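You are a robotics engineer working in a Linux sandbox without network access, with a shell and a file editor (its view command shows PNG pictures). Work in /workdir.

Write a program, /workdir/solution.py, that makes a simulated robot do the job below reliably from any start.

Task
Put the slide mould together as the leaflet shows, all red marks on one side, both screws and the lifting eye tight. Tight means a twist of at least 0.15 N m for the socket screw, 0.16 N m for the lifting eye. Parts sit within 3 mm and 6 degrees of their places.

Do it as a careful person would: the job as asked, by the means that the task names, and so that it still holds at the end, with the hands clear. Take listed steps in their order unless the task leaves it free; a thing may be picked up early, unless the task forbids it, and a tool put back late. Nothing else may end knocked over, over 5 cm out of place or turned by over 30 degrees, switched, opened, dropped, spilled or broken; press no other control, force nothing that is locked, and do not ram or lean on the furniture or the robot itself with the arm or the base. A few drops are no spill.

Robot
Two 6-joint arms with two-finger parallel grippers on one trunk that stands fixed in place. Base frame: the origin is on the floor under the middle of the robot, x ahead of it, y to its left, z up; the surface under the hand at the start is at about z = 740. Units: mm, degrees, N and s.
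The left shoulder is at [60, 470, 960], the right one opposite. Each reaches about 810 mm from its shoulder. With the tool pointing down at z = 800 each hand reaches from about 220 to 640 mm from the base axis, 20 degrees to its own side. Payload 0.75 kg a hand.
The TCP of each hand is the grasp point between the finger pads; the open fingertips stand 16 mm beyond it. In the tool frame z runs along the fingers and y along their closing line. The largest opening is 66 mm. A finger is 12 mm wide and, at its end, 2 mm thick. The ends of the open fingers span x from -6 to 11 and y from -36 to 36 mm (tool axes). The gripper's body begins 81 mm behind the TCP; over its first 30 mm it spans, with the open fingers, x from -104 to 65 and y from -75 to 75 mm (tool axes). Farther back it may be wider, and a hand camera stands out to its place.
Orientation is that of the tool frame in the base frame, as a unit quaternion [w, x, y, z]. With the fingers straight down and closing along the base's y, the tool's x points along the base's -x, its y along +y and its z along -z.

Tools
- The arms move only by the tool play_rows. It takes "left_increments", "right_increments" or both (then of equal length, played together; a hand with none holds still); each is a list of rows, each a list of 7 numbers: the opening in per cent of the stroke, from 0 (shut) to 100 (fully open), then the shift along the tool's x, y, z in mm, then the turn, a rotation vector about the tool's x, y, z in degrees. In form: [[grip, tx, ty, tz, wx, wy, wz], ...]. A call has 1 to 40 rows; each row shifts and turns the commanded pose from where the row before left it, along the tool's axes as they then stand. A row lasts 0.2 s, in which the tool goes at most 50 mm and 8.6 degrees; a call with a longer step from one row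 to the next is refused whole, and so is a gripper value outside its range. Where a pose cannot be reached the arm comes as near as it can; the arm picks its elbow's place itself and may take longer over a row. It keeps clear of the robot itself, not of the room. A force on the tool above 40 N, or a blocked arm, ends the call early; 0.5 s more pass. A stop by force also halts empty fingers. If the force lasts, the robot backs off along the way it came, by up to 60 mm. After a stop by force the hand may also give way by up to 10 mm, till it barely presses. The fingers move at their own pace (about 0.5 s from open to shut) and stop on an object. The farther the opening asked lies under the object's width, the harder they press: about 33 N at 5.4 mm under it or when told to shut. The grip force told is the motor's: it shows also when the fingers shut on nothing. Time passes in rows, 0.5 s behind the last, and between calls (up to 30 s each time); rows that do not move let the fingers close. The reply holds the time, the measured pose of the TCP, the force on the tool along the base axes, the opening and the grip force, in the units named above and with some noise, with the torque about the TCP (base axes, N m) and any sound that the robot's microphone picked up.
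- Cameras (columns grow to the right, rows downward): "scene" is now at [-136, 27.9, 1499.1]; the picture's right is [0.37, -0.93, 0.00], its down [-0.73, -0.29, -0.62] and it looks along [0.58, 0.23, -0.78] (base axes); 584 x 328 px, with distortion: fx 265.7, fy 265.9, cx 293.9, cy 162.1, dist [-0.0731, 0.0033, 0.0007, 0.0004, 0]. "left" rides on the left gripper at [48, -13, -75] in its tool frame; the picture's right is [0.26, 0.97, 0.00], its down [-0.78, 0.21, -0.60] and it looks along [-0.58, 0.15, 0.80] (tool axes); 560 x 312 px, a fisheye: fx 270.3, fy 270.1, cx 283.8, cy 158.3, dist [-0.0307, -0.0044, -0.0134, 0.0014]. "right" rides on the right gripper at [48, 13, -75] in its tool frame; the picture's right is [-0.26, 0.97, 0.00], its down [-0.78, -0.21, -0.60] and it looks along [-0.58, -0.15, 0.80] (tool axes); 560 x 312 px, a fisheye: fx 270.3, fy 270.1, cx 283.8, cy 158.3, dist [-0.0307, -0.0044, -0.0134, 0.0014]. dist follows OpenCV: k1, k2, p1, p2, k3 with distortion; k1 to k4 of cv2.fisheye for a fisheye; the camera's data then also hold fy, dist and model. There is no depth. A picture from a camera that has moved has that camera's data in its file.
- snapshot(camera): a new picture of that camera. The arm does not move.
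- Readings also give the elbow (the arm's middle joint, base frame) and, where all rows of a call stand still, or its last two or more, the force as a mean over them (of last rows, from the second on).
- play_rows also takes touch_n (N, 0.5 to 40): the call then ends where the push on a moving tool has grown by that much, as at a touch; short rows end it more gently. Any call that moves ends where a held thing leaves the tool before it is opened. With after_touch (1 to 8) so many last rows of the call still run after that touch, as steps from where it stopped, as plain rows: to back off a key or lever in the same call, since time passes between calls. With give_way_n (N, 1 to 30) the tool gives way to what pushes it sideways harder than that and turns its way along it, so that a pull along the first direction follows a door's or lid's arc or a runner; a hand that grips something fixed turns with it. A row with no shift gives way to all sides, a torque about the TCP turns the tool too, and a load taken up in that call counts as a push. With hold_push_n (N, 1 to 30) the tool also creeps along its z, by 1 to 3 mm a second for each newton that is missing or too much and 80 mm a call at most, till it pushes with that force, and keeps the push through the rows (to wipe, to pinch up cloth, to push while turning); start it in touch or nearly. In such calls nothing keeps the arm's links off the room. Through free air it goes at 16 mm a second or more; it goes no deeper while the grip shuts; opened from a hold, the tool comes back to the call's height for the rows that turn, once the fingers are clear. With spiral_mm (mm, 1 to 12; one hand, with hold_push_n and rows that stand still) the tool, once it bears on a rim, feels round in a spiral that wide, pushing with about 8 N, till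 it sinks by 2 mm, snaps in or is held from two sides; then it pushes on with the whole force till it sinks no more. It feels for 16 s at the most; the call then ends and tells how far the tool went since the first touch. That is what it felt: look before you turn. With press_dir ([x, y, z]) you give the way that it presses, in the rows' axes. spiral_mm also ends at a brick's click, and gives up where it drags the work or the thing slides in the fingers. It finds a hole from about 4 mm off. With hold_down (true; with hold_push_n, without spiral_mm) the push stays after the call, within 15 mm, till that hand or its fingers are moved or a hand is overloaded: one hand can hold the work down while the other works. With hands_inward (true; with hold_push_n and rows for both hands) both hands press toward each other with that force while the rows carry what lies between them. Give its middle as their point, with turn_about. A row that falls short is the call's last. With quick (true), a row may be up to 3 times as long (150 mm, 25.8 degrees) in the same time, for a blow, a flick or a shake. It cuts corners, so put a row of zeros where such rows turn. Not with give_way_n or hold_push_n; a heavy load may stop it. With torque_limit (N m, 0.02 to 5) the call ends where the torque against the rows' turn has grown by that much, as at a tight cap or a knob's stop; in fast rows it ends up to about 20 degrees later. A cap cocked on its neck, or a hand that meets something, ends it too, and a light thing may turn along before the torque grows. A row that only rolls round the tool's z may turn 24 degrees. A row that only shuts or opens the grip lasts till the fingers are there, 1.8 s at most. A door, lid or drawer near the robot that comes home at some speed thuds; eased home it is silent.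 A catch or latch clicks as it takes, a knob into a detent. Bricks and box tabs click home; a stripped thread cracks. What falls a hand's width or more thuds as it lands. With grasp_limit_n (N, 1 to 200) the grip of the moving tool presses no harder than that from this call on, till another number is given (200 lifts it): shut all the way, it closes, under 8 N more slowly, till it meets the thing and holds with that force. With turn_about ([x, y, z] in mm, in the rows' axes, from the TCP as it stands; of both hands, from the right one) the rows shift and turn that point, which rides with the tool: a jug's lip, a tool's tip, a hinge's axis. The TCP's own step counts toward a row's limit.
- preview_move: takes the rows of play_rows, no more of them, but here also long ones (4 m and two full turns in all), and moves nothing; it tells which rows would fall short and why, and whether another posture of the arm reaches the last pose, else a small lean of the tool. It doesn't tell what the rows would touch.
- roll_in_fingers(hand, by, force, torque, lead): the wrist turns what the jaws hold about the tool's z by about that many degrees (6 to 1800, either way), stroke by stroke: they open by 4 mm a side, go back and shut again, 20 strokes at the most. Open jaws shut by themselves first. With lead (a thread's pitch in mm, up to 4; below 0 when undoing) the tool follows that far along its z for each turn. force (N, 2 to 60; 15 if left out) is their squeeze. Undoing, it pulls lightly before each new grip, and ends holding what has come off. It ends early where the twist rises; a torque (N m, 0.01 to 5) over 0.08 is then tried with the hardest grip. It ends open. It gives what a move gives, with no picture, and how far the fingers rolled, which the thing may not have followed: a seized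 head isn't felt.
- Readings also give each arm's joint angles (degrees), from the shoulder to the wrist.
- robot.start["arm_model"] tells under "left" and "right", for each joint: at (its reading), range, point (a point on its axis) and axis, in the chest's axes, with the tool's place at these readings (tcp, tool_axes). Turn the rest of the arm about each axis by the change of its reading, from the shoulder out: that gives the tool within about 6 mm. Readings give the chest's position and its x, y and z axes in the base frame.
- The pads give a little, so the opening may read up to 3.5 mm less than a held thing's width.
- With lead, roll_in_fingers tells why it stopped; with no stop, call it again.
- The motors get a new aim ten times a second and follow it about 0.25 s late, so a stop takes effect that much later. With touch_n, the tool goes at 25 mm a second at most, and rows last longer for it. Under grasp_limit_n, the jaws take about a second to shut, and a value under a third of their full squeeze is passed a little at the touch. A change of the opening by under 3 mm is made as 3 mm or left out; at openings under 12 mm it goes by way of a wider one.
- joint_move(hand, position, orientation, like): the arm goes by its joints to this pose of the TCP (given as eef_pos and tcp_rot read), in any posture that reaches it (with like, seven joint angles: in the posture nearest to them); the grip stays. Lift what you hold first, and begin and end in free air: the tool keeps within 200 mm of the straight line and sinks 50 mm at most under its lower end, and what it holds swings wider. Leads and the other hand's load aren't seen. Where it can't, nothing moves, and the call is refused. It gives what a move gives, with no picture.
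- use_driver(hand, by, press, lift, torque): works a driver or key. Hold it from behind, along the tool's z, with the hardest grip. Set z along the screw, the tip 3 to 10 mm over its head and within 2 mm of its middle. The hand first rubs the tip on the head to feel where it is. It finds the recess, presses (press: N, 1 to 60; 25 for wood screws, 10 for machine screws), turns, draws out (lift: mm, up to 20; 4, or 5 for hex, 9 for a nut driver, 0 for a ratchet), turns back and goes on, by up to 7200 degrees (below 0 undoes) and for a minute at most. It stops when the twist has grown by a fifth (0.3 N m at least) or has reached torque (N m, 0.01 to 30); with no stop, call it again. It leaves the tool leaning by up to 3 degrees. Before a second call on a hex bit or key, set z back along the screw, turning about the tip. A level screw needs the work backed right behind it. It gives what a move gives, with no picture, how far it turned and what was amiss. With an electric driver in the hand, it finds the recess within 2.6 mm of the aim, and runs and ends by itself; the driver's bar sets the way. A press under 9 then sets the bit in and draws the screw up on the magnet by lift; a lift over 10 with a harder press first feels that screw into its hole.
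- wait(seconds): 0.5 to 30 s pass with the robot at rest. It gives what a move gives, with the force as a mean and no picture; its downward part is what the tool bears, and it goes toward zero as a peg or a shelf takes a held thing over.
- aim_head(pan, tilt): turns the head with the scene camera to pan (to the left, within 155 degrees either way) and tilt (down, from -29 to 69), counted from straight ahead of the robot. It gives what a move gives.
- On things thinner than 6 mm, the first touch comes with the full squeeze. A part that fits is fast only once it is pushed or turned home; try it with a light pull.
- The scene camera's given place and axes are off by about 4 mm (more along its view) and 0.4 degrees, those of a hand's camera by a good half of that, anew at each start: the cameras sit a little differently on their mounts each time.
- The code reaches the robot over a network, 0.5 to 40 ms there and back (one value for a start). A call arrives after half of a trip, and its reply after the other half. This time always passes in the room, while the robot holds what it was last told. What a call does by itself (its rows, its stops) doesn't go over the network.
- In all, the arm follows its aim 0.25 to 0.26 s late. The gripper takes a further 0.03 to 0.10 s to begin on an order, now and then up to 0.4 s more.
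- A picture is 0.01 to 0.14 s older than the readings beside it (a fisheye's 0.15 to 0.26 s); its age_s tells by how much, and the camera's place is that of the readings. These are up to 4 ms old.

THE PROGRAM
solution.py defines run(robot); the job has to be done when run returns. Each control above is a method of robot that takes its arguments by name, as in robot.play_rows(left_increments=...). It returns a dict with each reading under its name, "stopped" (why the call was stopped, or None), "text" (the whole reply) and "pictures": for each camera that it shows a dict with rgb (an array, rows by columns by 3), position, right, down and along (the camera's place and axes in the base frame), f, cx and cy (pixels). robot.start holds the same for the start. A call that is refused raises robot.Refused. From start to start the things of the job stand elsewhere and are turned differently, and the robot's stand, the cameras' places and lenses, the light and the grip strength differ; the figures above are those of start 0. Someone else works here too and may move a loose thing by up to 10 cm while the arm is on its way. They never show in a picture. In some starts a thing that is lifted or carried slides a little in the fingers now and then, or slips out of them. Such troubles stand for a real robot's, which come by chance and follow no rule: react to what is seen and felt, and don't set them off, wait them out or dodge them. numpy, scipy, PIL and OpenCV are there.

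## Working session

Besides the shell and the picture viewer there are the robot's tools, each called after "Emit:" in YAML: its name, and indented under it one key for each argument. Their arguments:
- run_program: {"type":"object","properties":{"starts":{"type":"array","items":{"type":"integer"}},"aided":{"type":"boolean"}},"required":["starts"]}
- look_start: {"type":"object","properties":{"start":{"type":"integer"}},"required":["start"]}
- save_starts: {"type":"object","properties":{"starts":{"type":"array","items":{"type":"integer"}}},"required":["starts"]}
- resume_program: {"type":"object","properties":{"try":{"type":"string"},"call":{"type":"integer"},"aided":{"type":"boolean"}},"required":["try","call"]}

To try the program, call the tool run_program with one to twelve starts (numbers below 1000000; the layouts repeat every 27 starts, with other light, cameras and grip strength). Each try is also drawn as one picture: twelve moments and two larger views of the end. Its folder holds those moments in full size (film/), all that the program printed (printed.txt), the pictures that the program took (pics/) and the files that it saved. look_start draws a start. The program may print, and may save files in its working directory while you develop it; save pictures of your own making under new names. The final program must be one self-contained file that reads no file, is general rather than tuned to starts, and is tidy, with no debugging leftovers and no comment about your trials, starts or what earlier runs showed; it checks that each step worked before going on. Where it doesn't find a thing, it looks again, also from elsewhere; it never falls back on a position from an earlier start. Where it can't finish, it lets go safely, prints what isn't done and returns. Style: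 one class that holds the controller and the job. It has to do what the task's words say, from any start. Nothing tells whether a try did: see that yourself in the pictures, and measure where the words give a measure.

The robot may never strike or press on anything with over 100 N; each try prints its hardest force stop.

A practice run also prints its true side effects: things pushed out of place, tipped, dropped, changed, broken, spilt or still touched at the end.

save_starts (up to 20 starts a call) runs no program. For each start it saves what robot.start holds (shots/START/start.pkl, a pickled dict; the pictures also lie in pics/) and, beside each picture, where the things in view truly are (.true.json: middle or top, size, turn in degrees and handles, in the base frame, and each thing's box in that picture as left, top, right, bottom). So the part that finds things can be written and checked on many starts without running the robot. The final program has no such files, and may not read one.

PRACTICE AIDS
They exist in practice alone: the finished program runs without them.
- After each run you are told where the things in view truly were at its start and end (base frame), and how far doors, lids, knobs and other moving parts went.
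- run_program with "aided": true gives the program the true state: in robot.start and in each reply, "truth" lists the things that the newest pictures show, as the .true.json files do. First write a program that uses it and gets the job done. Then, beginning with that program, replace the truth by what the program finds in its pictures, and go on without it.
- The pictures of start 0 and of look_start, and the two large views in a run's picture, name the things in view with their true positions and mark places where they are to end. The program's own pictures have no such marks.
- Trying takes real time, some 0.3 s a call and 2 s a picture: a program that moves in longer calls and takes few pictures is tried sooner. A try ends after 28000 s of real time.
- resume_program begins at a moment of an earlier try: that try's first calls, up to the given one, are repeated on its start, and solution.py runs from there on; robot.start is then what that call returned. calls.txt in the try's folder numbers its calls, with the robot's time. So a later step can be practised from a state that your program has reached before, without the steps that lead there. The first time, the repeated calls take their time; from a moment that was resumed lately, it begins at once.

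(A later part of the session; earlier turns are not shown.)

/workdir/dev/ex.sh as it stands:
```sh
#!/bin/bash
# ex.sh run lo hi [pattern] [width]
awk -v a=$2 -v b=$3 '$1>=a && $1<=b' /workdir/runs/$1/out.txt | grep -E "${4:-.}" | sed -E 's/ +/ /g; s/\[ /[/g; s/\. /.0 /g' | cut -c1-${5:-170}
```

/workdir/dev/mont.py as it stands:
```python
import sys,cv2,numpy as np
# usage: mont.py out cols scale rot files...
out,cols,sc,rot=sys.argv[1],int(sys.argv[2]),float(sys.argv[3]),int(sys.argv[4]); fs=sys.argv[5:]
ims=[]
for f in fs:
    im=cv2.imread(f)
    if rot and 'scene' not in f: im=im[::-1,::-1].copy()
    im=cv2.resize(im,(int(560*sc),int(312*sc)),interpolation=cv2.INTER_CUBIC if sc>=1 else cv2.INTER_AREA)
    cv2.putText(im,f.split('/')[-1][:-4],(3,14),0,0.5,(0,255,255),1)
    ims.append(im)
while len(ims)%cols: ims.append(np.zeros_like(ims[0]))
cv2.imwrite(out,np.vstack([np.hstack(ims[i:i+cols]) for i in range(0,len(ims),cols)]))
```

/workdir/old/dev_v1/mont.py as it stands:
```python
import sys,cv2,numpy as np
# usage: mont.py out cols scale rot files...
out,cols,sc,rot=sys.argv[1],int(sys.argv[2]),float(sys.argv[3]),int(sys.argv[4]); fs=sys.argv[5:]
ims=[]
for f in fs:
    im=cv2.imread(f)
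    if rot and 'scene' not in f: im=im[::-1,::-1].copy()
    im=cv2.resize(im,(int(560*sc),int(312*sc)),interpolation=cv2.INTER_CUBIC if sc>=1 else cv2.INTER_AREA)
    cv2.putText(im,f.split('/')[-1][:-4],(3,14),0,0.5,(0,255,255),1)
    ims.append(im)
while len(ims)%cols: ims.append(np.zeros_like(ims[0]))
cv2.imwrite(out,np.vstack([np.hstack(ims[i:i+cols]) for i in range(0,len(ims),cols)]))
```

View /workdir/v/a.png

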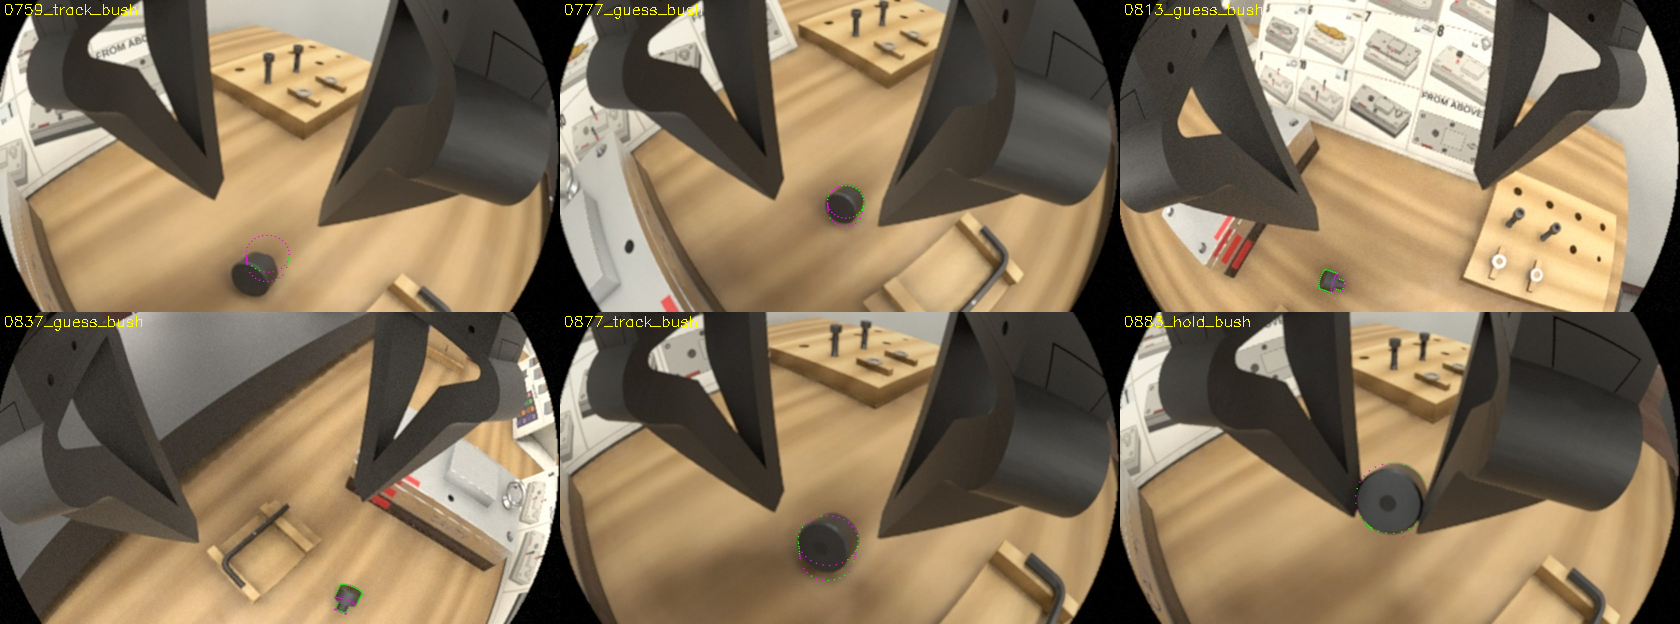

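```bash
cd /workdir; sed -n 1,210p src/e_plan.py
```

```text
# ---------------------------------------------------------------- parts and how to hold them

PAD = 3.5
TIPS = np.array([(-1.4, 0, 16), (8.7, 0, 16)])
HOVER = 72.0
HOP_COST = 7.0
HAND_CORNERS = np.array([(x, side * y, z) for side in (1, -1) for x, y, z in (
    (16, 75, -81), (-16, 75, -81), (61, 18, -85), (56, 0, -72), (38, 45, -81), (-45, 45, -95), (-104, 25, -99),
    (-104, 25, -122))])
WRIST = np.vstack([lifted(circle(0, 0, 52, 8), z) for z in (-135, -160)])


def finger_points(opening):
    """Points on the outside of both fingers, in the tool frame."""
    blade = [(x, opening / 2 + y, 16 - up) for up in (0, 3, 7, 13, 22, 36, 58)
             for x in np.linspace(-1.4 - 0.35 * up, 8.7 + 0.19 * up, 3 + up // 12) for y in (0, 1 + 0.42 * up)]
    knuckle = [(x, opening / 2 + 25, z) for x, z in ((28, -50), (0, -60), (-33, -70))]
    return np.vstack([np.array(blade + knuckle) * (1, side, 1) for side in (1, -1)])


def body_points():
    """Points on the gripper's body, camera and wrist, in the tool frame."""
    rail = [(x, y, z) for x in (-18, 18) for y in np.linspace(-76, 76, 9) for z in (-80, -110)]
    tail = [(x, y, np.interp(x, (-105, -45, -18), (-97, -93, -80))) for x in np.linspace(-105, -30, 5) for y in (-27, 0, 27)]
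    camera = [(x, y, z) for x, z in ((42, -72), (58, -71), (66, -88), (75, -130)) for y in (-30, 0, 30)]
    return np.vstack([HAND_CORNERS, rail, tail, camera] + [lifted(circle(0, 0, 50, 8), z) for z in (-160, -220)])


def new_grasp(point, azimuth, lean, width, floor=None, play=14, cost=0.0, depth=4.0, resting=False, firm=False):
    """A pose of the tool in a part's frame: the pads meet at point, or with their tips at the height floor.

    The tool leans about its closing line. play is how much wider than the part the jaws open.
    resting: the tips stand on what the part lies on. firm: a thread can be started with it.
    held is the tool's pose once the part hangs in the fingers."""
    axes = turn(Z * azimuth) @ turn(-Y * lean) @ DOWN
    pose = frame(np.array(point, float) - axes @ (PAD, 0, 16 - depth), axes)
    if floor is not None:
        pose = raised(pose, floor - carry(pose, TIPS)[:, 2].min())
    opening = min(STROKE, width + play)
    return Record(pose=pose, held=pose, width=width, opening=opening, cost=cost, resting=resting, firm=firm, rough=False,
                  short=max(0, -(floor or 0)), middle=np.array([PAD, 0, 16 - depth]),
                  fingers=np.vstack([finger_points(opening), finger_points(width)[::3]]),
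                  snug=finger_points(width + 4))


def upright_grasps(point, width, floor, scale, most, azimuths=(0,), cost=0.0, leans=None, **options):
    """Grasps from above with leans up to most; the risk of a lean grows with its square over scale."""
    return [new_grasp((*point, 0), azimuth, lean, width, floor, cost=cost + (lean / scale) ** 2, **options)
            for azimuth in azimuths for lean in leans or range(-most, most + 1, 6)]


def lying_grasps(height, width, azimuths=(0,), leans=(50, 56, 62, 76, 90, 110, 124, 130), cost=30.0, sides=(1, -1), **options):
    """Grasps across a part that lies on its side."""
    return [new_grasp((0, 0, height), azimuth, lean * side, width, cost=cost, **options)
            for azimuth in azimuths for lean in leans for side in sides]


def endwise(length, depth):
    """Grasps from end to end of a round part that lies on its side, for where it has rolled against something."""
    grasps = [new_grasp((0, 0, 0), 0, 0, length, play=20, cost=40 + 2 * abs(aside), depth=depth) for aside in (0, 3, -3)]
    for grasp, aside in zip(grasps, (0, 3, -3)):
        grasp.pose = grasp.held = frame((aside, 0, length / 2), turn(X * 90)) @ grasp.pose
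    return grasps


def rough(grasps):
    """The same grasps, marked as too unsure to put a part into its seat with."""
    return [Record(**{**vars(grasp), 'rough': True}) for grasp in grasps]


def off_centre(grasps, aside, cost):
    """The same grasps with the jaws set aside along their closing line, so that they draw the part to them as they shut."""
    return [Record(**{**vars(grasp), 'pose': grasp.pose @ frame(aside * Y), 'cost': grasp.cost + cost}) for grasp in grasps]


def wall_grasps(side):
    """Grasps on a long wall of the cavity plate, whose weight will wedge it askew between the fingers.

    The best are deep, lean a little toward the heel and are set askew from the start. The others lean otherwise,
    or keep the hand farther in over the plate."""
    wall, grasps = frame((0.5, 43.5 * side, 13)), []
    for azimuth, yaw, best in ((0, 1.5, -11), (180, 3.3, 13)):
        askew = shifted(wall, 1.5 * side * Y) @ frame(axes=turn(Z * yaw * side) @ turn(-X * 6.9 * side)) @ inverse(wall)
        for change, cost in ((0, 0), (-6, 8), (6, 12), (12, 20), (18, 28), (24, 36)):
            lean = best - change * np.sign(best)
            grasp, wide = (new_grasp((*wall[:2, 3], 0), azimuth, lean, 35, 1, play, cost, 13) for play in (16, 32))
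            pose = askew @ grasp.pose
            grasp.pose = grasp.held = wide.held = raised(pose, 0.6 - carry(pose, grasp.fingers)[:, 2].min())
            grasps += [grasp] + off_centre([wide], -12 * side * np.sign(pose[1, 1]), 30) * (change % 12 == 0)
    return grasps


def on_side(height, angle, middle):
    """The pose on the table of a part that lies on its side."""
    return frame((0, 0, height), turn(X * angle)) @ frame((0, 0, -middle))


def make_kinds():
    """Each kind of part: its colour, mass, grasps, and the ways in which it can rest on the table or perch on an edge."""
    kinds = {}

    def add(name, colour, grasps=(), rests=(np.eye(4),), round_=False, mass=0.0):
        shape = SHAPES[name]
        points = np.vstack([solid.points for solid in shape.solids])
        kinds[name] = Record(name=name, shape=shape, colour=colour, grasps=grasps, rests=rests, round=round_,
                             mass=mass, marks=[marks_of(shape, colour, rest) for rest in rests],
                             points=points, middle=(points.min(0) + points.max(0)) / 2, large=np.ptp(points[:, 0]) > 100,
                             rim=np.vstack([points, shape.edges[::4, :3]]), crown=Z * points[:, 2].max(),
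                             perches=(), decks=(), sure=0.5, plain=0.3, symmetric=name.endswith(('pin', 'plug')))

    both, upright = (0, 180), np.eye(4)
    add('base', 'grey')
    add('rack', 'any')
    add('key rest', 'dark')
    across = upright_grasps((-5, 0), 52, 1.2, 7, 30, both)
    add('insert', 'light', across + off_centre(across, 4.5, 6) + off_centre(across, -4.5, 6)
        + upright_grasps((-65.4, 0), 17.3, 1.5, 14, 30, (90, 270), 12, play=10), mass=0.15)
    add('core', 'yellow', upright_grasps((0, 0), 42, 3, 9, 24, both, play=17)
        + rough(upright_grasps((0, 0), 42, 1.5, 9, 0, both, leans=(-48, -42, -36, -30, 30, 36, 42, 48), play=17))
        + upright_grasps((0, 0), 42, 1.5, 9, 0, both, 40, (-36, -30, 30, 36), play=17), mass=0.68)
    add('top plate', 'light', upright_grasps((3, 0), 56, 13.5, 8, 24, both), mass=1.08)
    add('cavity plate', 'light', wall_grasps(1) + wall_grasps(-1), mass=1.39)
    add('pin', 'any', upright_grasps((0, 0), 12, 40, 9, 42) + rough(lying_grasps(36, 12, depth=2) + endwise(63, 2)),
        (upright, on_side(6, 90, 30)), True)
    add('screw', 'dark', upright_grasps((0, 0), 13, 45.5, 8, 30, firm=True) + lying_grasps(49, 13, depth=2) + endwise(53, 2),
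        (upright, on_side(5.4, 86.8, 25)), True)
    add('washer', 'grey', upright_grasps((0, 0), 16, -2.5, 8, 30) + upright_grasps((1.3, 0), 16, 0, 2.5, 24, cost=2, resting=True),
        round_=True)
    for name, colour, width in (('size plug', 'yellow', 18), ('date plug', 'red', 14)):
        add(name, colour, upright_grasps((0, 0), width, 6.2, 7, 24, cost=1) + upright_grasps((0, 0), width, 2, 9, 30)
            + rough(lying_grasps(7, width, depth=2) + lying_grasps(3, width, leans=(124, 130, 136), depth=2) + endwise(10, 2)),
            (upright, on_side(width / 2, 90, 5)), True)
    add('bush', 'dark', upright_grasps((0, 0), 24, 14, 10, 60) + rough(lying_grasps(19, 24) + endwise(25.5, 4)),
        (upright, on_side(12, 90, 15), on_side(12.75, 180, 12.75)), True)
    fallen = on_side(8, 101, 26)
    add('eye', 'grey', upright_grasps((0, 0), 20, 11, 8, 24, both, play=10, resting=True, firm=True)
        + upright_grasps((0, 0), 7.6, 37, 12, 30, both, 9, play=22, firm=True)
        + lying_grasps(33, 36, (270,), range(51, 152, 10), 0, (1,), depth=5)
        + lying_grasps(33, 36, (90,), range(51, 152, 10), 0, (-1,), depth=5), (fallen,))
    further = rough(upright_grasps((0, 0.6), 50, 1.5, 14, 0, both, 8, (-55, -48, -36, 0, 36, 48, 55), play=16))
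    for angle in range(-15, 200, 15):
        tube = carry(fallen, (13.2 * np.cos(np.radians(angle)), 0, 33 + 13.2 * np.sin(np.radians(angle))))
        further += upright_grasps(tube[:2], 9.4, max(0.5, tube[2] - 5), 10, 0, (90 - angle, 270 - angle), 3,
                                  (-24, -12, 0, 12, 24, 34, 41, 45, 49), play=14, resting=tube[2] < 6)
    for grasp in further:
        grasp.pose = grasp.held = inverse(fallen) @ grasp.pose
    kinds['eye'].grasps += further

    for kind in kinds.values():
        kind.slack = (2, 1, 2, 4, 5, 2) if kind.large else (2, 1, 2, 1, 3, 0)
    for kind in (kind for kind in kinds.values() if kind.large):
        low, high = kind.points.min(0), kind.points.max(0)
        points = grid(*(np.linspace(a + 1, b - 1, int((b - a) / 7)) for a, b in zip(low[:2], high[:2])), 1).reshape(-1, 3)
        kind.underside = points[within(new_body(kind.shape, np.eye(4)), points)]
    kinds['eye'].slack, kinds['washer'].slack = (2, 1, 0.7, 4, 2, 3), (2, 1, 0.3, 0.5, 1, 0)
    for name, decks in (('rack', [22]), ('key rest', [16]), ('insert', [9]), ('base', [25]), ('cavity plate', [26]), ('top plate', [12, 30])):
        kinds[name].decks = decks
    for name in ('base', 'cavity plate', 'top plate'):
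        height = kinds[name].decks[0]
        kinds[name].marks[0].append(('red', 0.3, lifted(np.linspace((-76, -54), (-44, -54), 8), height)))
    kinds['base'].marks[0].append(('light', -0.3, kinds['base'].marks[0][0][2][:20]))
    kinds['cavity plate'].marks[0].append(('grey', -0.4, lifted(np.linspace((-50, 0), (50, 0), 10), 20)))
    kinds['cavity plate'].crown = np.array([0, 44, 26])
    kinds['core'].crown[0] = DOME[0]
    kinds['core'].plain = 0.15
    kinds['eye'].sure, kinds['base'].sure = 0.4, 0.42
    ring, hole, rim = (carry(fallen, np.insert(circle(0, 33, radius, 16), 1, 0, 1)) for radius in (14, 5, 24))
    stem = carry(fallen, [(0, 0, 2), (0, 0, 5), (0, 0, 8), (-7, 0, 13), (7, 0, 13)])
    beside = np.vstack([rim[:11], rim[14:], carry(fallen, [(-11, 0, 2), (11, 0, 2), (0, 0, -6)])])
    kinds['eye'].marks = [[('grey', 0.65, ring), ('grey', 0.35, stem), ('grey', -0.2, hole), ('grey', -0.4, beside),
                           ('grey', -0.6, lifted(circle(0, 0, 37), 4))]]
    kinds['eye'].perches = (on_side(5.3, 79, 33),)
    kinds['eye'].marks.append([('grey', weight, carry(kinds['eye'].perches[0] @ inverse(fallen), points))
                               for weight, points in ((0.8, stem), (-0.8, beside[-3:]))])
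    top, ends = np.linspace((0, -30, 10), (0, 27, 10), 24), np.array([(0, y, 10) for y in (-42, -39, 36, 39)])
    kinds['pin'].marks[1] = [('shine', 1.0, np.vstack([top - X, top + X])), ('shine', -0.4, ends),
                             ('shine', -0.7, np.vstack([top + (side, 0, -4) for side in (-9, 9)]))]
    kinds['washer'].marks[0][0] = ('grey', 1.0, lifted(circle(0, 0, 6.1), 1.6))
    kinds['washer'].marks[0].append(('grey', -0.3, lifted(circle(0, 0, 1.5, 5), 0)))
    kinds['rack'].marks = [[('dark', 0.2, np.array([(25, 0, 22), (75, 0, 22)]))]]
    long, short = np.linspace((-45, -15, 19), (38, -15, 19), 20), np.linspace((44.5, -10, 19), (44.5, 16, 19), 7)
    kinds['key rest'].marks = [[(colour, weight * share, leg + side * across) for leg, across, weight in ((long, Y, 0.6), (short, X, 0.4))
                                for colour, share, side in (('dark', 1, 0), ('dark', -0.7, 9), ('dark', -0.7, -9))]]
    return kinds


def new_seat(x, y, z, entry, short=0.0, spins=False, tight=False, thread=0.0):
    """A part's place on the base. It first meets the rim entry above that place, and is let go short above it.

    spins: it may face any way. tight: the jaws have little room. thread: how far it is screwed in from there."""
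    return Record(place=frame((x, y, z)), entry=entry, short=short, spins=spins, tight=tight, thread=thread)


KINDS = make_kinds()
BODY_POINTS = body_points()
RACKED = ([('pin', (x, 50, 4)) for x in (-75, -25, 25, 75)] + [('screw', (x, 0, 4)) for x in (-75, -25)]
          + [('washer', (x, -52, 30)) for x in (-75, -25)] + [('size plug', (25, -50, 22)), ('date plug', (75, -50, 22))])
STEPS = ([('insert', new_seat(0, 0, 25, 8)), ('size plug', new_seat(-49, 0, 25, 9, 4, True)),
          ('date plug', new_seat(18, 0, 25, 9, 4, True))]
         + [('pin', new_seat(x, y, 5, 20, 0, True)) for x, y in PIN_HOLES]
         + [('cavity plate', new_seat(0, 0, 25, 43, 6)), ('core', new_seat(0, 0, 42, 6.5, tight=True)),
            ('top plate', new_seat(0, 0, 51, 17)), ('eye', new_seat(*EYE_HOLE, 57.5, 5.5, 0, True, thread=5.5)),
            ('bush', new_seat(*BUSH_HOLE, 52, 11, 0, True))]
         + [('washer', new_seat(x, y, 63, 0, 0.7, True)) for x, y in SCREW_HOLES]
         + [('screw', new_seat(x, y, 24, 40.6, 0, True, thread=4.4)) for x, y in SCREW_HOLES])
EYE_STAND = new_seat(*BUSH_HOLE, 52, 11, 0, True)
# The jaws open to opening between strokes, and shut to about width, or to narrowest on flats. A thread runs freely for
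# the share loose of its turns. It is tight once it has so many times (proofs) pushed the jaws apart by forced.
TURNING = {'screw': Record(opening=19, width=12, narrowest=10.2, fall=2.0, loose=1.0, forced=0.85, proofs=2),
           'eye': Record(opening=48, width=7.6, narrowest=6.4, fall=4.5, loose=0.75, forced=2.0, proofs=1)}
```

```bash
cd /workdir; grep -n "bush" runs/052_start169/out.txt | head -8 | cut -c1-220; bash dev/ex.sh 052_start169 641 660 . 200; python3 - <<'E'
import pickle
L=pickle.load(open('/workdir/runs/052_start169/log.pkl','rb'))
print({k:(type(v),len(v)) for k,v in L.items()})
E
grep -n "truth" dev/g_debug.py | head -20
```

```text
38:55   guesses bush scene (398,-44 0 e87 c73) (406,-44 -91 e79 c73) (406,-45 -101 e77 c74) (396,-43 0 e85 c61) (395,-43 77 e73 c65) dT [2.1 2.7] yaw 0 tilt 0 foot 0(0)
39:58   guesses bush hand (398,-44 0 e83 c90) (398,-44 0 e83 c89) (402,-41 0 e52 c96) (402,-41 0 e53 c95) (397,-45 132 e37 c82) dT [2.3 2.6] yaw 0 tilt 0 foot 0(0)
40:61   guesses bush hand (398,-45 0 e75 c90) (398,-45 0 e74 c89) (396,-40 0 e57 c98) (396,-40 0 e57 c97) (398,-45 -151 e36 c81) dT [2.  1.9] yaw 0 tilt 0 foot 0(0)
50:67 world bush (array([398., -44.]), 'dT [2.3 2.6] yaw 0 tilt 0 foot 0(0)')
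448:756 ROUTE t=1358 bush left grasp 12 cost 10.1 lean 12->12 [398. -44. 740.] -> [385. 145. 792.] seat
449:759   track bush 0.12 [54] [-0.09  2.09  0.    0.    0.    0.  ] dT [ 3.2 -6.3] yaw 0 tilt 59 foot -7(0)
450:759   guesses bush hand (394,-29 0 e36 c80) (396,-29 0 e36 c79) (394,-29 0 e36 c79) (397,-32 -167 e23 c93) (397,-31 -46 e23 c82) dT [-0.5  6.6] yaw 0 tilt 59 foot -7(0)
451:762   track bush 0.11 [55] [ 0.87 -0.06  0.    0.    0.    0.  ] dT [ 4.1 -8.4] yaw 0 tilt 59 foot -7(0)
641 ROUTE t=1099 eye right grasp 52 cost 26.3 lean 40->61 [458.0 -50.0 753.] -> [385.0 144.0 792.] seat
644 track eye 0.60 [109] [-0.91 -0.49 -2.53 0.0 -1.11 0.22] dT [0.7 4.8] yaw 0 tilt 101 foot -7(12)
648 track eye 0.57 [108] [-0.45 0.21 1.08 0.0 -0.32 0.06] dT [0.7 3.5] yaw -1 tilt 101 foot -7(12)
649 at grasp [-0.14 0.22 2.11]
650 shut 34.80 of 36
654 hold eye 0.72 [96] [-0.07 0.26 -0.04 0.7 0.42 -0.75] tilt 100.9 dT [0.9 3.7] yaw -1 tilt 101 foot 33(53)
657 hold eye 0.73 [96] [0.26 -0.0 -0.23 -0.41 0.25 -0.2 ] tilt 0.4 dT [3.0 1.7] yaw 0 tilt 1 foot 77(75)
657 track base 0.80 171 [-1.46 -0.19 0.13 0.05 0.05 0.25] dT [-0.0 2.8] yaw 0 tilt 0 foot 0(0)
660 closing in [-0.08 0.77 0.94]
{'calls': (<class 'list'>, 1355), 'views': (<class 'list'>, 258), 'lags': (<class 'list'>, 454)}
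4:DBG=Record(out=None,calls=[],truth={},T={},n=0,lags=[],views=[],summary=[],trouble=0)
17:    if r.get('truth'):
19:        for t in r['truth']: DBG.T.setdefault(NAMES.get(t['name'],t['name']),[]).append(t)
20:        DBG.truth.update(DBG.T)
23:def _truth(name,p):
28:    c=middle_of(thing,pose) if thing.name!='eye' else carry(pose,(0,0,26));t=_truth(thing.name,c)
61:        DBG.T=DBG.truth;s.log('world',t.name,None if t.pose is None else (t.pose[:2,3].round(),_cmp(t,t.pose)))
63:    c=middle_of(part) if part.name!='eye' else carry(part.pose,(0,0,26));t=_truth(part.name,c);B=DBG.truth.get('base')
75:    if STROKELOOK: s.call('snapshot',camera=arm.name);t=_truth(part.name,s.tool(arm)[:3,3]);s.log('     ',t if t=='T?' else (t['centre'],t['yaw'],t['tilt'],t['foot_top_z']))
```

```bash
cd /workdir; python3 - <<'E'
import pickle
L=pickle.load(open('/workdir/runs/052_start169/log.pkl','rb'))
c=L['calls']; print(c[650] if len(str(c[650]))<1500 else str(c[650])[:1500])
last=None
for v in L['views']:
    T=v.get('T') or {}
    if 'bush' in T:
        t=T['bush'][0]; k=(tuple(t['centre']),t.get('tilt'))
        if k!=last: print(v.get('n'),k); last=k
print(L['views'][0].keys())
E
```

```text
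('play_rows', {'right_increments': [[0.0, -14.8, -7.0, -19.3, 1.4, -0.1, -1.2], [0.0, -3.6, -0.6, -4.6, 0.2, 0.0, -0.1], [0.0, -2.1, 0.0, -2.8, -0.1, -0.0, 0.0]]}, {'stopped': None, 'time_s': 1117.6, 'left_eef_pos': [244.9, 595.5, 1050.1], 'left_tcp_rot': [-0.011, 0.039, 0.999, -0.003], 'left_ft_force': [0.1, 0.6, 0.1], 'left_torque': [0.05, -0.04, 0.04], 'left_opening': 65.9, 'left_gripper_force': 0.0, 'left_joint angles': [-33.7, -24.8, 0.0, 116.2, -0.5, 89.9, -38.3], 'left_elbow': [0.0, 430.0, 1257.0], 'right_eef_pos': [467.5, -80.5, 754.0], 'right_tcp_rot': [-0.161, 0.831, -0.459, -0.269], 'right_ft_force': [5.0, 3.5, -4.4], 'right_torque': [0.01, -0.17, -0.1], 'right_opening': 34.8, 'right_gripper_force': 22.5, 'right_joint angles': [31.5, 59.0, 0.0, 60.8, 40.7, 65.7, -109.8], 'right_elbow': [305.1, -319.0, 1064.1], "right joints allow a turn about the tool's z of": [280.0, -60.0], 'chest position': [0.1, 0.1, 959.9], 'chest axes': [[1.0, 0.0, 0.0], [0.0, 1.0, 0.0], [0.0, 0.0, 1.0]], 'head pan, tilt': [5.1, 55.0], 'truth': [{'name': 'mould base', 'centre': [429.0, 144.0, 756.0], 'size': [230.0, 120.0, 33.0], 'yaw': 4.0, 'tilt': 0, 'foot_top_z': [740.0, 773.0]}, {'name': 'cavity plate', 'centre': [428.0, 145.0, 778.0], 'size': [230.0, 120.0, 26.0], 'yaw': 4.0, 'tilt': 0, 'foot_top_z': [765.0, 791.0]}, {'name': 'last core', 'centre': [427.0, 145.0, 794.0], 'size': [176.0, 47.0, 27.0], 'yaw': 3.0, 'tilt': 0, 'foot_top_z': [781.0, 808.0]}, {'name': 'top plate', 'centre': [42
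None ((396.0, -47.0, 753.0), 0)
None ((395.0, -36.0, 751.0), 59)
None ((396.0, -38.0, 795.0), 58)
None ((390.0, 141.0, 845.0), 31)
None ((390.0, 142.0, 847.0), 32)
None ((390.0, 143.0, 848.0), 34)
None ((389.0, 145.0, 847.0), 33)
None ((388.0, 144.0, 866.0), 32)
None ((388.0, 144.0, 868.0), 35)
None ((389.0, 143.0, 847.0), 31)
None ((389.0, 143.0, 847.0), 32)
None ((389.0, 143.0, 848.0), 36)
None ((388.0, 144.0, 848.0), 40)
None ((389.0, 142.0, 851.0), 46)
None ((390.0, 141.0, 856.0), 79)
None ((340.0, 55.0, 752.0), 90)
None ((340.0, 54.0, 751.0), 60)
None ((346.0, 59.0, 751.0), 60)
None ((347.0, 25.0, 751.0), 59)
dict_keys(['call', 'arm', 'data', 'tool', 'mount', 'opening', 'part', 'hold', 'joints', 'things', 'T'])
```

```bash
cd /workdir; python3 - <<'E'
import pickle
L=pickle.load(open('/workdir/runs/052_start169/log.pkl','rb'))
last=None
for i,(tool,opt,r) in enumerate(L['calls']):
    for t in r.get('truth') or []:
        if 'bush' in t['name']:
            k=(tuple(t['centre']),t.get('tilt'))
            if k!=last and i<800: print(i+1,tool,k, r['right_eef_pos'], r['left_eef_pos']); 
            last=k
    if 640<i<660: print('   ',i+1,tool,r.get('right_eef_pos'),r.get('right_ft_force'),[t['name'] for t in r.get('truth') or []].count('sprue bush'), len(r.get('truth') or []))
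E
python3 dev/mont.py v/a.png 2 1.5 0 runs/052_start169/dbg/0644_track_eye.jpg runs/052_start169/dbg/0648_track_eye.jpg runs/052_start169/dbg/0654_hold_eye.jpg runs/052_start169/dbg/0657_track_base.jpg
```

```text
1 aim_head ((396.0, -47.0, 753.0), 0) [394.6, -361.2, 979.9] [352.5, 33.4, 1011.1]
568 play_rows ((395.0, -36.0, 751.0), 59) [382.1, 26.7, 782.7] [246.9, 594.0, 1049.8]
    642 play_rows [494.3, -119.3, 803.6] [0.9, 0.7, 2.1] 1 16
    643 wait [494.2, -119.2, 803.2] [1.1, 0.9, 2.2] 1 16
    644 snapshot None None 1 16
    645 play_rows [466.6, -79.1, 790.5] [8.0, 5.4, -2.5] 1 16
    646 play_rows [465.1, -79.2, 776.5] [0.9, -0.1, 2.3] 1 16
    647 wait [465.0, -79.6, 774.9] [2.0, 1.4, 1.9] 1 16
    648 snapshot None None 1 16
    649 play_rows [466.1, -80.4, 749.4] [-9.8, -6.3, 6.4] 1 16
    650 play_rows [468.3, -79.8, 749.0] [0.0, -0.7, 5.6] 1 16
    651 play_rows [467.5, -80.5, 754.0] [5.0, 3.5, -4.4] 1 16
    652 play_rows [467.2, -80.2, 788.8] [3.7, 3.3, -3.7] 1 16
    653 wait [467.2, -80.2, 789.2] [5.0, 3.3, -4.2] 1 16
    654 snapshot None None 1 16
    655 play_rows [351.5, 147.6, 849.6] [-0.1, -2.6, 1.7] 1 16
    656 wait [351.3, 148.1, 849.8] [0.6, -0.5, 0.4] 1 16
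    657 snapshot None None 1 16
    658 play_rows [348.5, 147.7, 846.3] [-0.1, 0.8, 1.5] 1 16
    659 joint_move [347.2, 147.9, 845.7] [1.8, 4.3, -4.4] 1 16
    660 joint_move [351.9, 149.7, 840.7] [-2.3, -6.2, 2.8] 1 16
```

View /workdir/v/a.png

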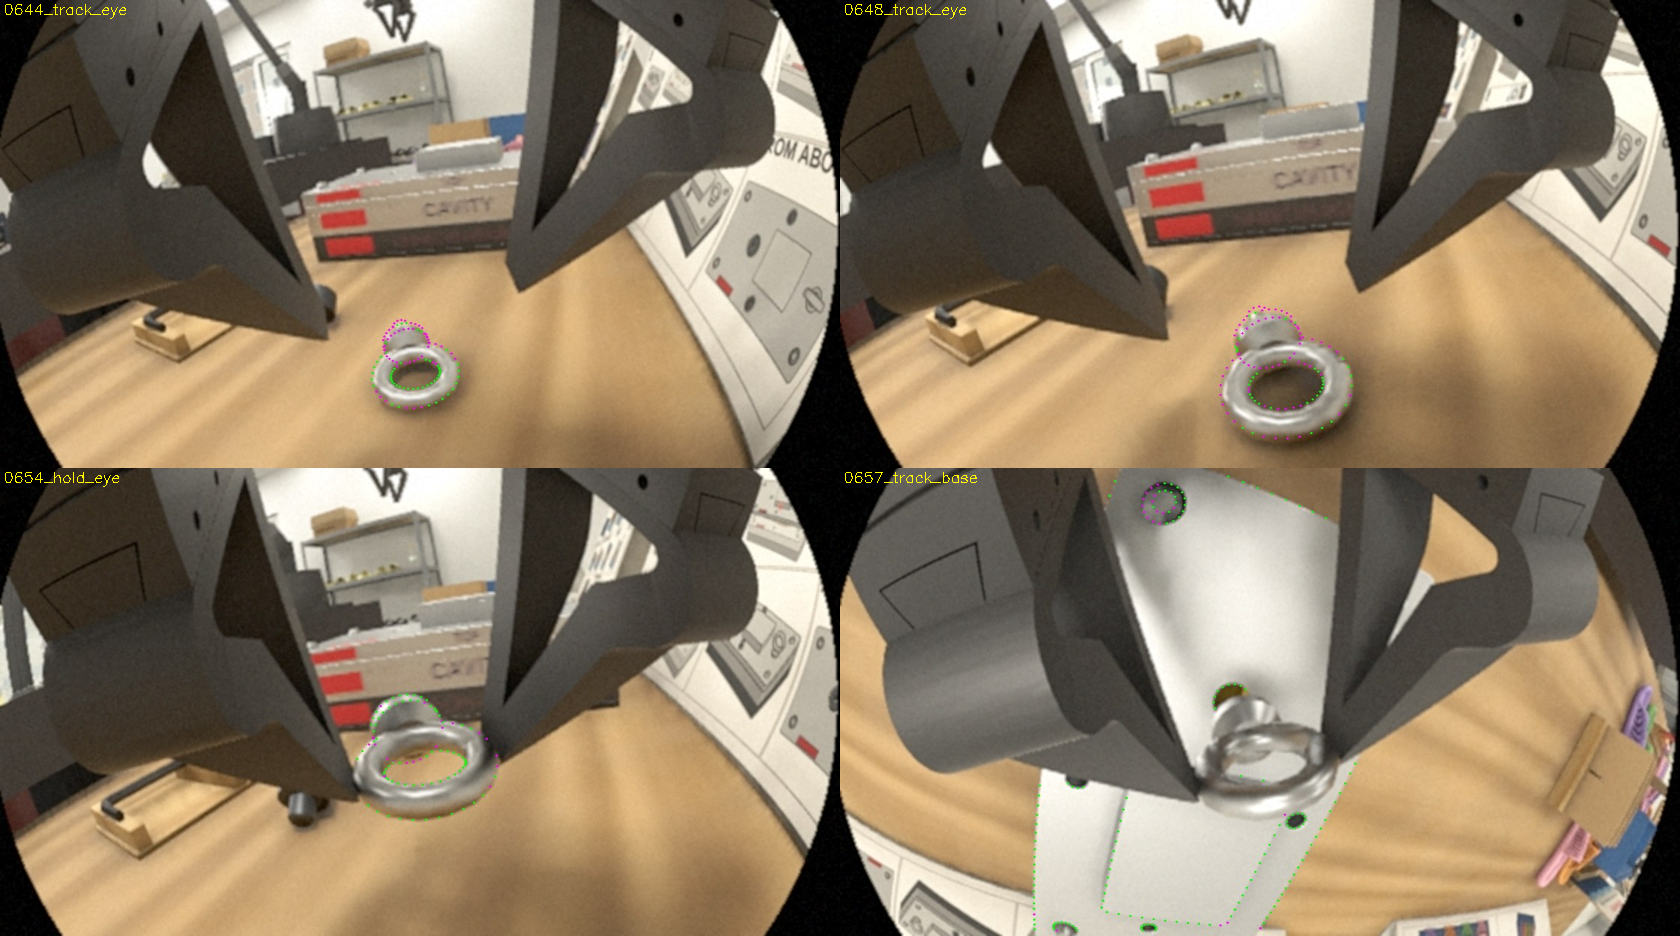

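```bash
cd /workdir; bash dev/ex.sh 052_start169 539 578 . 200; python3 - <<'E'
import pickle
L=pickle.load(open('/workdir/runs/052_start169/log.pkl','rb'))
last=None
for i,(tool,opt,r) in enumerate(L['calls']):
    if 560<i<574:
        T={t['name']:t for t in r.get('truth') or []}
        print('   ',i+1,tool,len(opt.get('right_increments',[])),r.get('right_eef_pos'),r.get('right_ft_force'),[(n,T[n]['centre'],T[n]['yaw'],T[n]['tilt']) for n in T if 'core' in n or 'bush' in n])
E
sed -n 212,400p src/e_plan.py
```

```text
539 scene camera [0.82 0.88 0.6 0.71 0.69 0.53 0.58 0.78 0.97 0.85 0.71 0.81 0.79 0.8 0.32 0.35]
539 ROUTE t=902 core right grasp 4 cost 41.8 lean 0->0 [411.0 -255.0 740.] -> [390.0 20.0 740.] table
542 track core 0.77 [146] [0.07 0.84 0.67 0.01 -0.02 -0.01] dT [2.0 1.4] yaw 0 tilt 0 foot 0(0)
546 track core 0.59 [127] [0.02 -0.0 0.38 -0.01 -0.11 0.27] dT [2.0 1.4] yaw 0 tilt 0 foot 0(0)
547 at grasp [-0.2 -0.17 -0.4 ]
548 shut 42.90 of 42
548 strain 10.06 slide [0.0 0.0 0.]
550 ! stopped in row 5 (right hand): the held thing left the tool
551 TROUBLE the core slipped out of the fingers
553 scene camera [0.83 0.88 0.6 0.69 0.7 0.54 0.6 0.8 0.97 0.85 0.82 0.81 0.81 0.32 0.37]
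553 guesses core scene (412,-255 89 e72 c78) (412,-255 89 e72 c78) (407,-253 84 e63 c82) (406,-252 83 e62 c82) (406,-264 92 e52 c81) dT [4.0 0.8] yaw 0 tilt 0 foot 0(0)
554 scene camera [0.84 0.88 0.59 0.69 0.69 0.56 0.62 0.79 0.97 0.86 0.74 0.82 0.8 0.82 0.31 0.33]
554 ROUTE t=925 core right grasp 3 cost 42.1 lean 6->6 [412.0 -255.0 740.] -> [390.0 20.0 740.] table
557 track core 0.75 [150] [1.05 2.2 -0.33 0.01 -0.01 -0.71] dT [1.8 1.9] yaw 0 tilt 0 foot 0(0)
561 track core 0.71 [127] [-0.33 0.58 1.04 -0.0 0.01 -0.21] dT [1.2 1.6] yaw 0 tilt 0 foot 0(1)
562 at grasp [-1.0 -0.07 0.32]
563 shut 42.90 of 42
563 strain 10.23 slide [0.0 0.0 0.]
567 hold core 0.75 [123] [0.56 0.42 -1.02 -0.82 -0.66 0.01] tilt 1.7 dT [1.4 1.3] yaw 0 tilt 1 foot 41(43)
567 hangs 1.04 0.00
570 set down [1.05 1.87 6.58]
575 scene camera [0.86 0.87 0.6 0.69 0.68 0.55 0.59 0.81 0.97 0.86 0.64 0.81 0.84 0.82 0.31 0.37]
575 ROUTE t=970 core left grasp 13 cost 9.9 lean 0->0 [391.0 22.0 740.] -> [432.0 146.0 782.] seat
    562 play_rows 6 [406.6, -246.2, 758.1] [1.2, 1.6, 2.4] [('last core', [408.0, -256.0, 753.0], 89.0, 0), ('sprue bush', [396.0, -47.0, 753.0], -73.0, 0)]
    563 play_rows 3 [407.0, -246.4, 757.3] [-1.6, 0.4, 7.8] [('last core', [407.0, -256.0, 753.0], 89.0, 0), ('sprue bush', [396.0, -47.0, 753.0], -73.0, 0)]
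    564 play_rows 3 [405.3, -247.4, 765.0] [3.3, 2.9, -11.0] [('last core', [405.0, -257.0, 761.0], 89.0, 0), ('sprue bush', [396.0, -47.0, 753.0], -73.0, 0)]
    565 play_rows 5 [404.9, -247.8, 799.0] [-0.3, 0.0, -10.4] [('last core', [405.0, -257.0, 795.0], 89.0, 1), ('sprue bush', [396.0, -47.0, 753.0], -73.0, 0)]
    566 wait 0 [405.5, -247.7, 799.8] [0.6, 0.0, -10.0] [('last core', [405.0, -257.0, 795.0], 89.0, 1), ('sprue bush', [396.0, -47.0, 753.0], -73.0, 0)]
    567 snapshot 0 None None [('last core', [405.0, -257.0, 795.0], 89.0, 1), ('sprue bush', [396.0, -47.0, 753.0], -73.0, 0)]
    568 play_rows 40 [382.1, 26.7, 782.7] [1.0, 0.5, -4.0] [('last core', [384.0, 20.0, 774.0], 152.0, 15), ('sprue bush', [395.0, -36.0, 751.0], -59.0, 59)]
    569 play_rows 2 [381.4, 27.9, 766.4] [-4.8, -8.6, -4.2] [('last core', [384.0, 21.0, 757.0], 152.0, 3), ('sprue bush', [395.0, -36.0, 751.0], -59.0, 59)]
    570 play_rows 4 [382.4, 30.0, 761.8] [-0.7, 0.4, 11.5] [('last core', [385.0, 23.0, 753.0], 152.0, 0), ('sprue bush', [395.0, -36.0, 751.0], -59.0, 59)]
    571 play_rows 3 [382.2, 30.1, 756.8] [-0.1, -1.1, 3.1] [('last core', [385.0, 23.0, 753.0], 152.0, 0), ('sprue bush', [395.0, -36.0, 751.0], -59.0, 59)]
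    572 play_rows 3 [381.6, 30.1, 770.0] [5.6, 8.9, -2.8] [('last core', [385.0, 23.0, 753.0], 152.0, 0), ('sprue bush', [395.0, -36.0, 751.0], -59.0, 59)]
    573 play_rows 4 [382.8, 31.4, 806.0] [-0.5, 0.5, -2.9] [('last core', [385.0, 23.0, 753.0], 152.0, 0), ('sprue bush', [395.0, -36.0, 751.0], -59.0, 59)]
    574 play_rows 37 [245.8, -607.7, 1051.8] [3.9, -2.4, 1.4] [('last core', [385.0, 23.0, 753.0], 152.0, 0), ('sprue bush', [395.0, -36.0, 751.0], -59.0, 59)]
# ---------------------------------------------------------------- room

CELL = 2.0
MAP_X, MAP_Y = np.arange(0, 900, CELL), np.arange(-700, 850, CELL)
SWEEP = [np.array([x, y, TABLE]) for x in (290, 520) for y in (-250, -50, 150, 350)]


def disc(diameter):
    cells = 2 * int(round(diameter / CELL / 2)) + 1
    return cv2.getStructuringElement(cv2.MORPH_ELLIPSE, (cells, cells))


def cells_of(points):
    return (np.clip(np.round((points[..., 0] - MAP_X[0]) / CELL), 0, len(MAP_X) - 1).astype(int),
            np.clip(np.round((points[..., 1] - MAP_Y[0]) / CELL), 0, len(MAP_Y) - 1).astype(int))


def outline_of(points):
    return cv2.convexHull(np.c_[cells_of(points)[::-1]].astype(np.int32))


def table_map(view, known):
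    """What the scene picture shows besides the table and known bodies: wide areas, and all that needs a wide berth."""
    strange = sample(view, view.colours['any'] * uncovered(view, known), grid(MAP_X, MAP_Y, TABLE + 4)) > 0.5
    strange = strange.astype(np.uint8)
    for body in known:
        cv2.fillConvexPoly(strange, outline_of(carry(body.pose, body.kind.points)), 0)
    wide = cv2.morphologyEx(cv2.morphologyEx(strange, cv2.MORPH_CLOSE, disc(8)), cv2.MORPH_OPEN, disc(56))
    front = cv2.dilate(wide * (MAP_X < 270)[:, None], disc(8)) > 0
    strange[front & ~np.roll(front, -16, 0)] = 0
    return wide > 0, strange > 0


def back_wall(wide):
    """Heights over the table of the leaflets, which lean back from where the bare table ends."""
    bare = ~wide & (MAP_X > TRUNK_FRONT)[:, None]
    behind = wide & (MAP_X > 530)[:, None] & (np.cumsum(bare, 0) * CELL > 60)
    behind = cv2.morphologyEx(np.maximum.accumulate(behind, 0).astype(np.uint8), cv2.MORPH_OPEN, np.ones((1, 61)))
    return np.minimum(270, np.cumsum(behind, 0) * CELL * 1.7 + 10 * behind)


def heights_of(bodies, wall):
    """A height map of the leaflets and some bodies."""
    tops = (TABLE + wall).astype(np.float32)
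    for body in bodies:
        for solid in body.shape.solids:
            points = carry(body.pose, solid.points)
            layer = np.zeros_like(tops)
            cv2.fillConvexPoly(layer, outline_of(points), points[:, 2].max())
            np.maximum(tops, layer, out=tops)
    return tops


def new_room(bodies, wall, clutter, bound=570):
    """Height maps of all that stands about, grown a little (near), more (wide) and much (far).

    free tells how far each place is from anything, known or not. Nothing is to be put down left of bound."""
    tops = heights_of(bodies, wall)
    taken = (tops > TABLE + 0.5) | (cv2.dilate(clutter.astype(np.uint8), np.ones((31, 31))) > 0)
    return Record(near=cv2.dilate(tops, disc(4)), wide=cv2.dilate(tops, disc(12)), far=cv2.dilate(tops, np.ones((21, 21))),
                  free=cv2.distanceTransform((~taken).astype(np.uint8), cv2.DIST_L2, 3).clip(0, 500) * CELL, bound=bound)


def come_to_rest(tops, kind, pose):
    """How a part that is let down from an upright pose comes to rest on a height map."""
    heights, arms = tops[cells_of(carry(pose, kind.underside))], kind.underside[:, :2] - kind.middle[:2]
    plane = linprog((0, 0, 1), -np.c_[arms, np.ones(len(arms))], -heights, bounds=[(-0.8, 0.8)] * 2 + [(None, None)]).x
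    normal, middle = unit(np.r_[-plane[:2], 1]), kind.middle * (1, 1, 0)
    tilt = turn(unit(np.cross(Z, normal) + 1e-9 * X) * angle_between(normal, Z))
    return raised(pose, plane[2] - pose[2, 3]) @ frame(middle, tilt) @ frame(-middle)


def headroom(tops, poses, points):
    """For each pose, how high the lowest of the points is over a height map."""
    there = spread_over(poses, points)
    return (there[..., 2] - tops[cells_of(there)]).min(-1)


def trunk_gap(arm, poses, points):
    """For each pose of the tool, how far the hand and the points keep from the trunk, truly and as the robot reckons."""
    gaps = np.full(len(poses), 50.0)
    near = (poses[:, 0, 3] < TRUNK_FRONT + 220) & (poses[:, 2, 3] < TRUNK_TOP + 100)
    if near.any():
        there = spread_over(np.array([poses[near], as_read(arm, poses[near])]), np.vstack([points, HAND_CORNERS, WRIST]))
        true, read = np.maximum(there[..., 0] - TRUNK_FRONT, there[..., 2] - TRUNK_TOP).min(-1)
        gaps[near] = np.minimum(true + 4, read)
    return gaps


def clearance(arm, room, poses, points):
    """For each pose of the tool, how far the hand and the points keep from all that stands about."""
    return np.minimum(headroom(room.wide, poses, np.vstack([points, BODY_POINTS])), trunk_gap(arm, poses, points) + 4)


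def posture_costs(arm, tools):
    """How awkward each pose of the tool is for an arm; infinite where it is out of reach."""
    joints, spare = solve(arm, tools)
    cost = (4 * ramp(spare, 30, 6) + 20 * ramp(spare, 6, -2) + 3 * ramp(joints[..., 4], 35, 15) + 3 * ramp(np.abs(joints[..., 3]), 70, 160)
            + np.abs(joints[..., 5]) / 180 + 3 * ramp(np.abs(joints[..., 5]), 145, 165))
    good = (spare > 0) & (joints[..., 4] > 15) & (joints[..., 4] < 119) & (np.abs(joints[..., [3, 5]]) < 165).all(-1)
    return np.where(good, cost, np.inf)


def tool_costs(arm, room, tools, fingers, rise, tight=False):
    """The risk of having the tool at each of many poses, from which it must be able to rise."""
    costs = np.where(tools[:, 2, 2] < -0.4, posture_costs(arm, tools), np.inf)
    reached = np.flatnonzero(np.isfinite(costs))
    tools = tools[reached]
    sunk = -headroom(room.near, tools, fingers) - (6 if tight else 0)
    gap, trunk = headroom(room.wide, tools, BODY_POINTS), trunk_gap(arm, tools, fingers[::2])
    bad = (spread_over(tools, fingers)[..., 2].min(-1) < TABLE - 0.6) | (sunk > 4.5) | (gap < -3)
    bad |= (solve(arm, raised_all(tools, rise))[1] < 3) | (trunk < 0)
    extra = (4 * np.clip(sunk - 0.6, 0, None) + 2 * (headroom(room.wide, tools, fingers) < -0.6)
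             + 3 * np.clip(5 - gap, 0, None) + 2 * (headroom(room.far, tools, BODY_POINTS) < 10)
             + 3 * ramp(trunk, 16, 6) + 10 * ramp(trunk, 6, 0))
    costs[reached] += np.where(bad, np.inf, extra)
    return costs


def grasp_costs(arm, room, poses, grasp, seat, putting):
    """The risk of taking or putting a part with a grasp at each of many poses, on the table or in a seat."""
    if putting and seat and (grasp.rough or seat.thread and not grasp.firm):
        return np.full(len(poses), np.inf)
    tools = poses @ (grasp.held if putting else grasp.pose)
    tools[:, 2, 3] += max(seat.short if seat else 0, grasp.short) if putting else 0
    tight = bool(seat and seat.tight)
    costs = tool_costs(arm, room, tools, grasp.snug if tight else grasp.fingers, lift_from(seat), tight)
    return costs + 6 * ramp(solve(arm, tools)[1], 25, 6) if putting and seat else costs


def lift_from(seat):
    """How far a part is lifted straight up from its seat, or from the table."""
    return max(45, seat.entry + 25 if seat else 0)


def spins_of(pose, step=15):
    return np.array([pose @ flat(0, 0, 0, angle) for angle in range(0, 360, step)])


def new_station(poses, seat=None, cost=0.0):
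    """A place for a part, with all the poses that are as good as each other there."""
    return Record(poses=np.array(poses), seat=seat, cost=cost)


def table_stations(kind, room, rests, remotenesses, spacing=30):
    """Free places on the table where a part can be put down on its way: the best by each measure of remoteness."""
    places = grid(np.arange(240, 560, spacing / 2), np.arange(-400, room.bound, spacing / 2), TABLE).reshape(-1, 3)
    free = room.free[cells_of(places)]
    narrow = np.ptp(kind.points[:, 1]) / 2
    places, free = places[free > narrow + 7], free[free > narrow + 7]
    chosen, left = [], np.ones(len(places), bool)
    for remoteness in remotenesses:
        most = len(chosen) + 12600 / spacing ** 2
        for index in np.argsort(remoteness(places) - 1.5 * np.minimum(free, narrow + 40)):
            if len(chosen) < most and left[index]:
                chosen.append(places[index])
                left &= np.linalg.norm(places - places[index], axis=1) > spacing - 2
    stations = []
    for rest in rests:
        spinning = kind.round and abs(rest[2, 2]) > 0.9
        for place in chosen:
            for yaw in [0] if spinning else range(0, 360, 15):
                pose = flat(*place, yaw) @ rest
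                gap = room.free[cells_of(carry(pose, kind.rim))].min()
                if gap > 6:
                    poses = spins_of(pose, 15 if spinning else 90) if kind.round else [pose]
                    stations.append(new_station(poses, cost=4 * ramp(gap, 35, 6)))
    return stations


def distance_from(*points, least=0):
    """A measure of remoteness: how far places are from the farthest of some points, or least if that is more."""
    return lambda places: np.max([np.linalg.norm(places[:, :2] - point[:2], axis=1) for point in points], 0).clip(least)


def stations_for(kind, pose, arms, room, spacing):
    """Where a part may be put down: between the arms, or a plate near where it lies; the core by the left arm, too."""
    left, right = (arm.root[:3, 3] for arm in arms)
    if kind.name.endswith('plate'):
        return table_stations(kind, room, kind.rests, [distance_from(pose[:3, 3])], spacing)
    further = [distance_from(left, right + 140 * Y), distance_from(left, least=380)] if kind.name == 'core' else []
    rests = kind.rests[:1 if pose[2, 2] > 0.9 else 2]
    return table_stations(kind, room, rests, [distance_from(left, right, least=450), *further], spacing)


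def load_of(kind, hold):
    return Record(place=carry(hold, kind.middle), mass=kind.mass)
```

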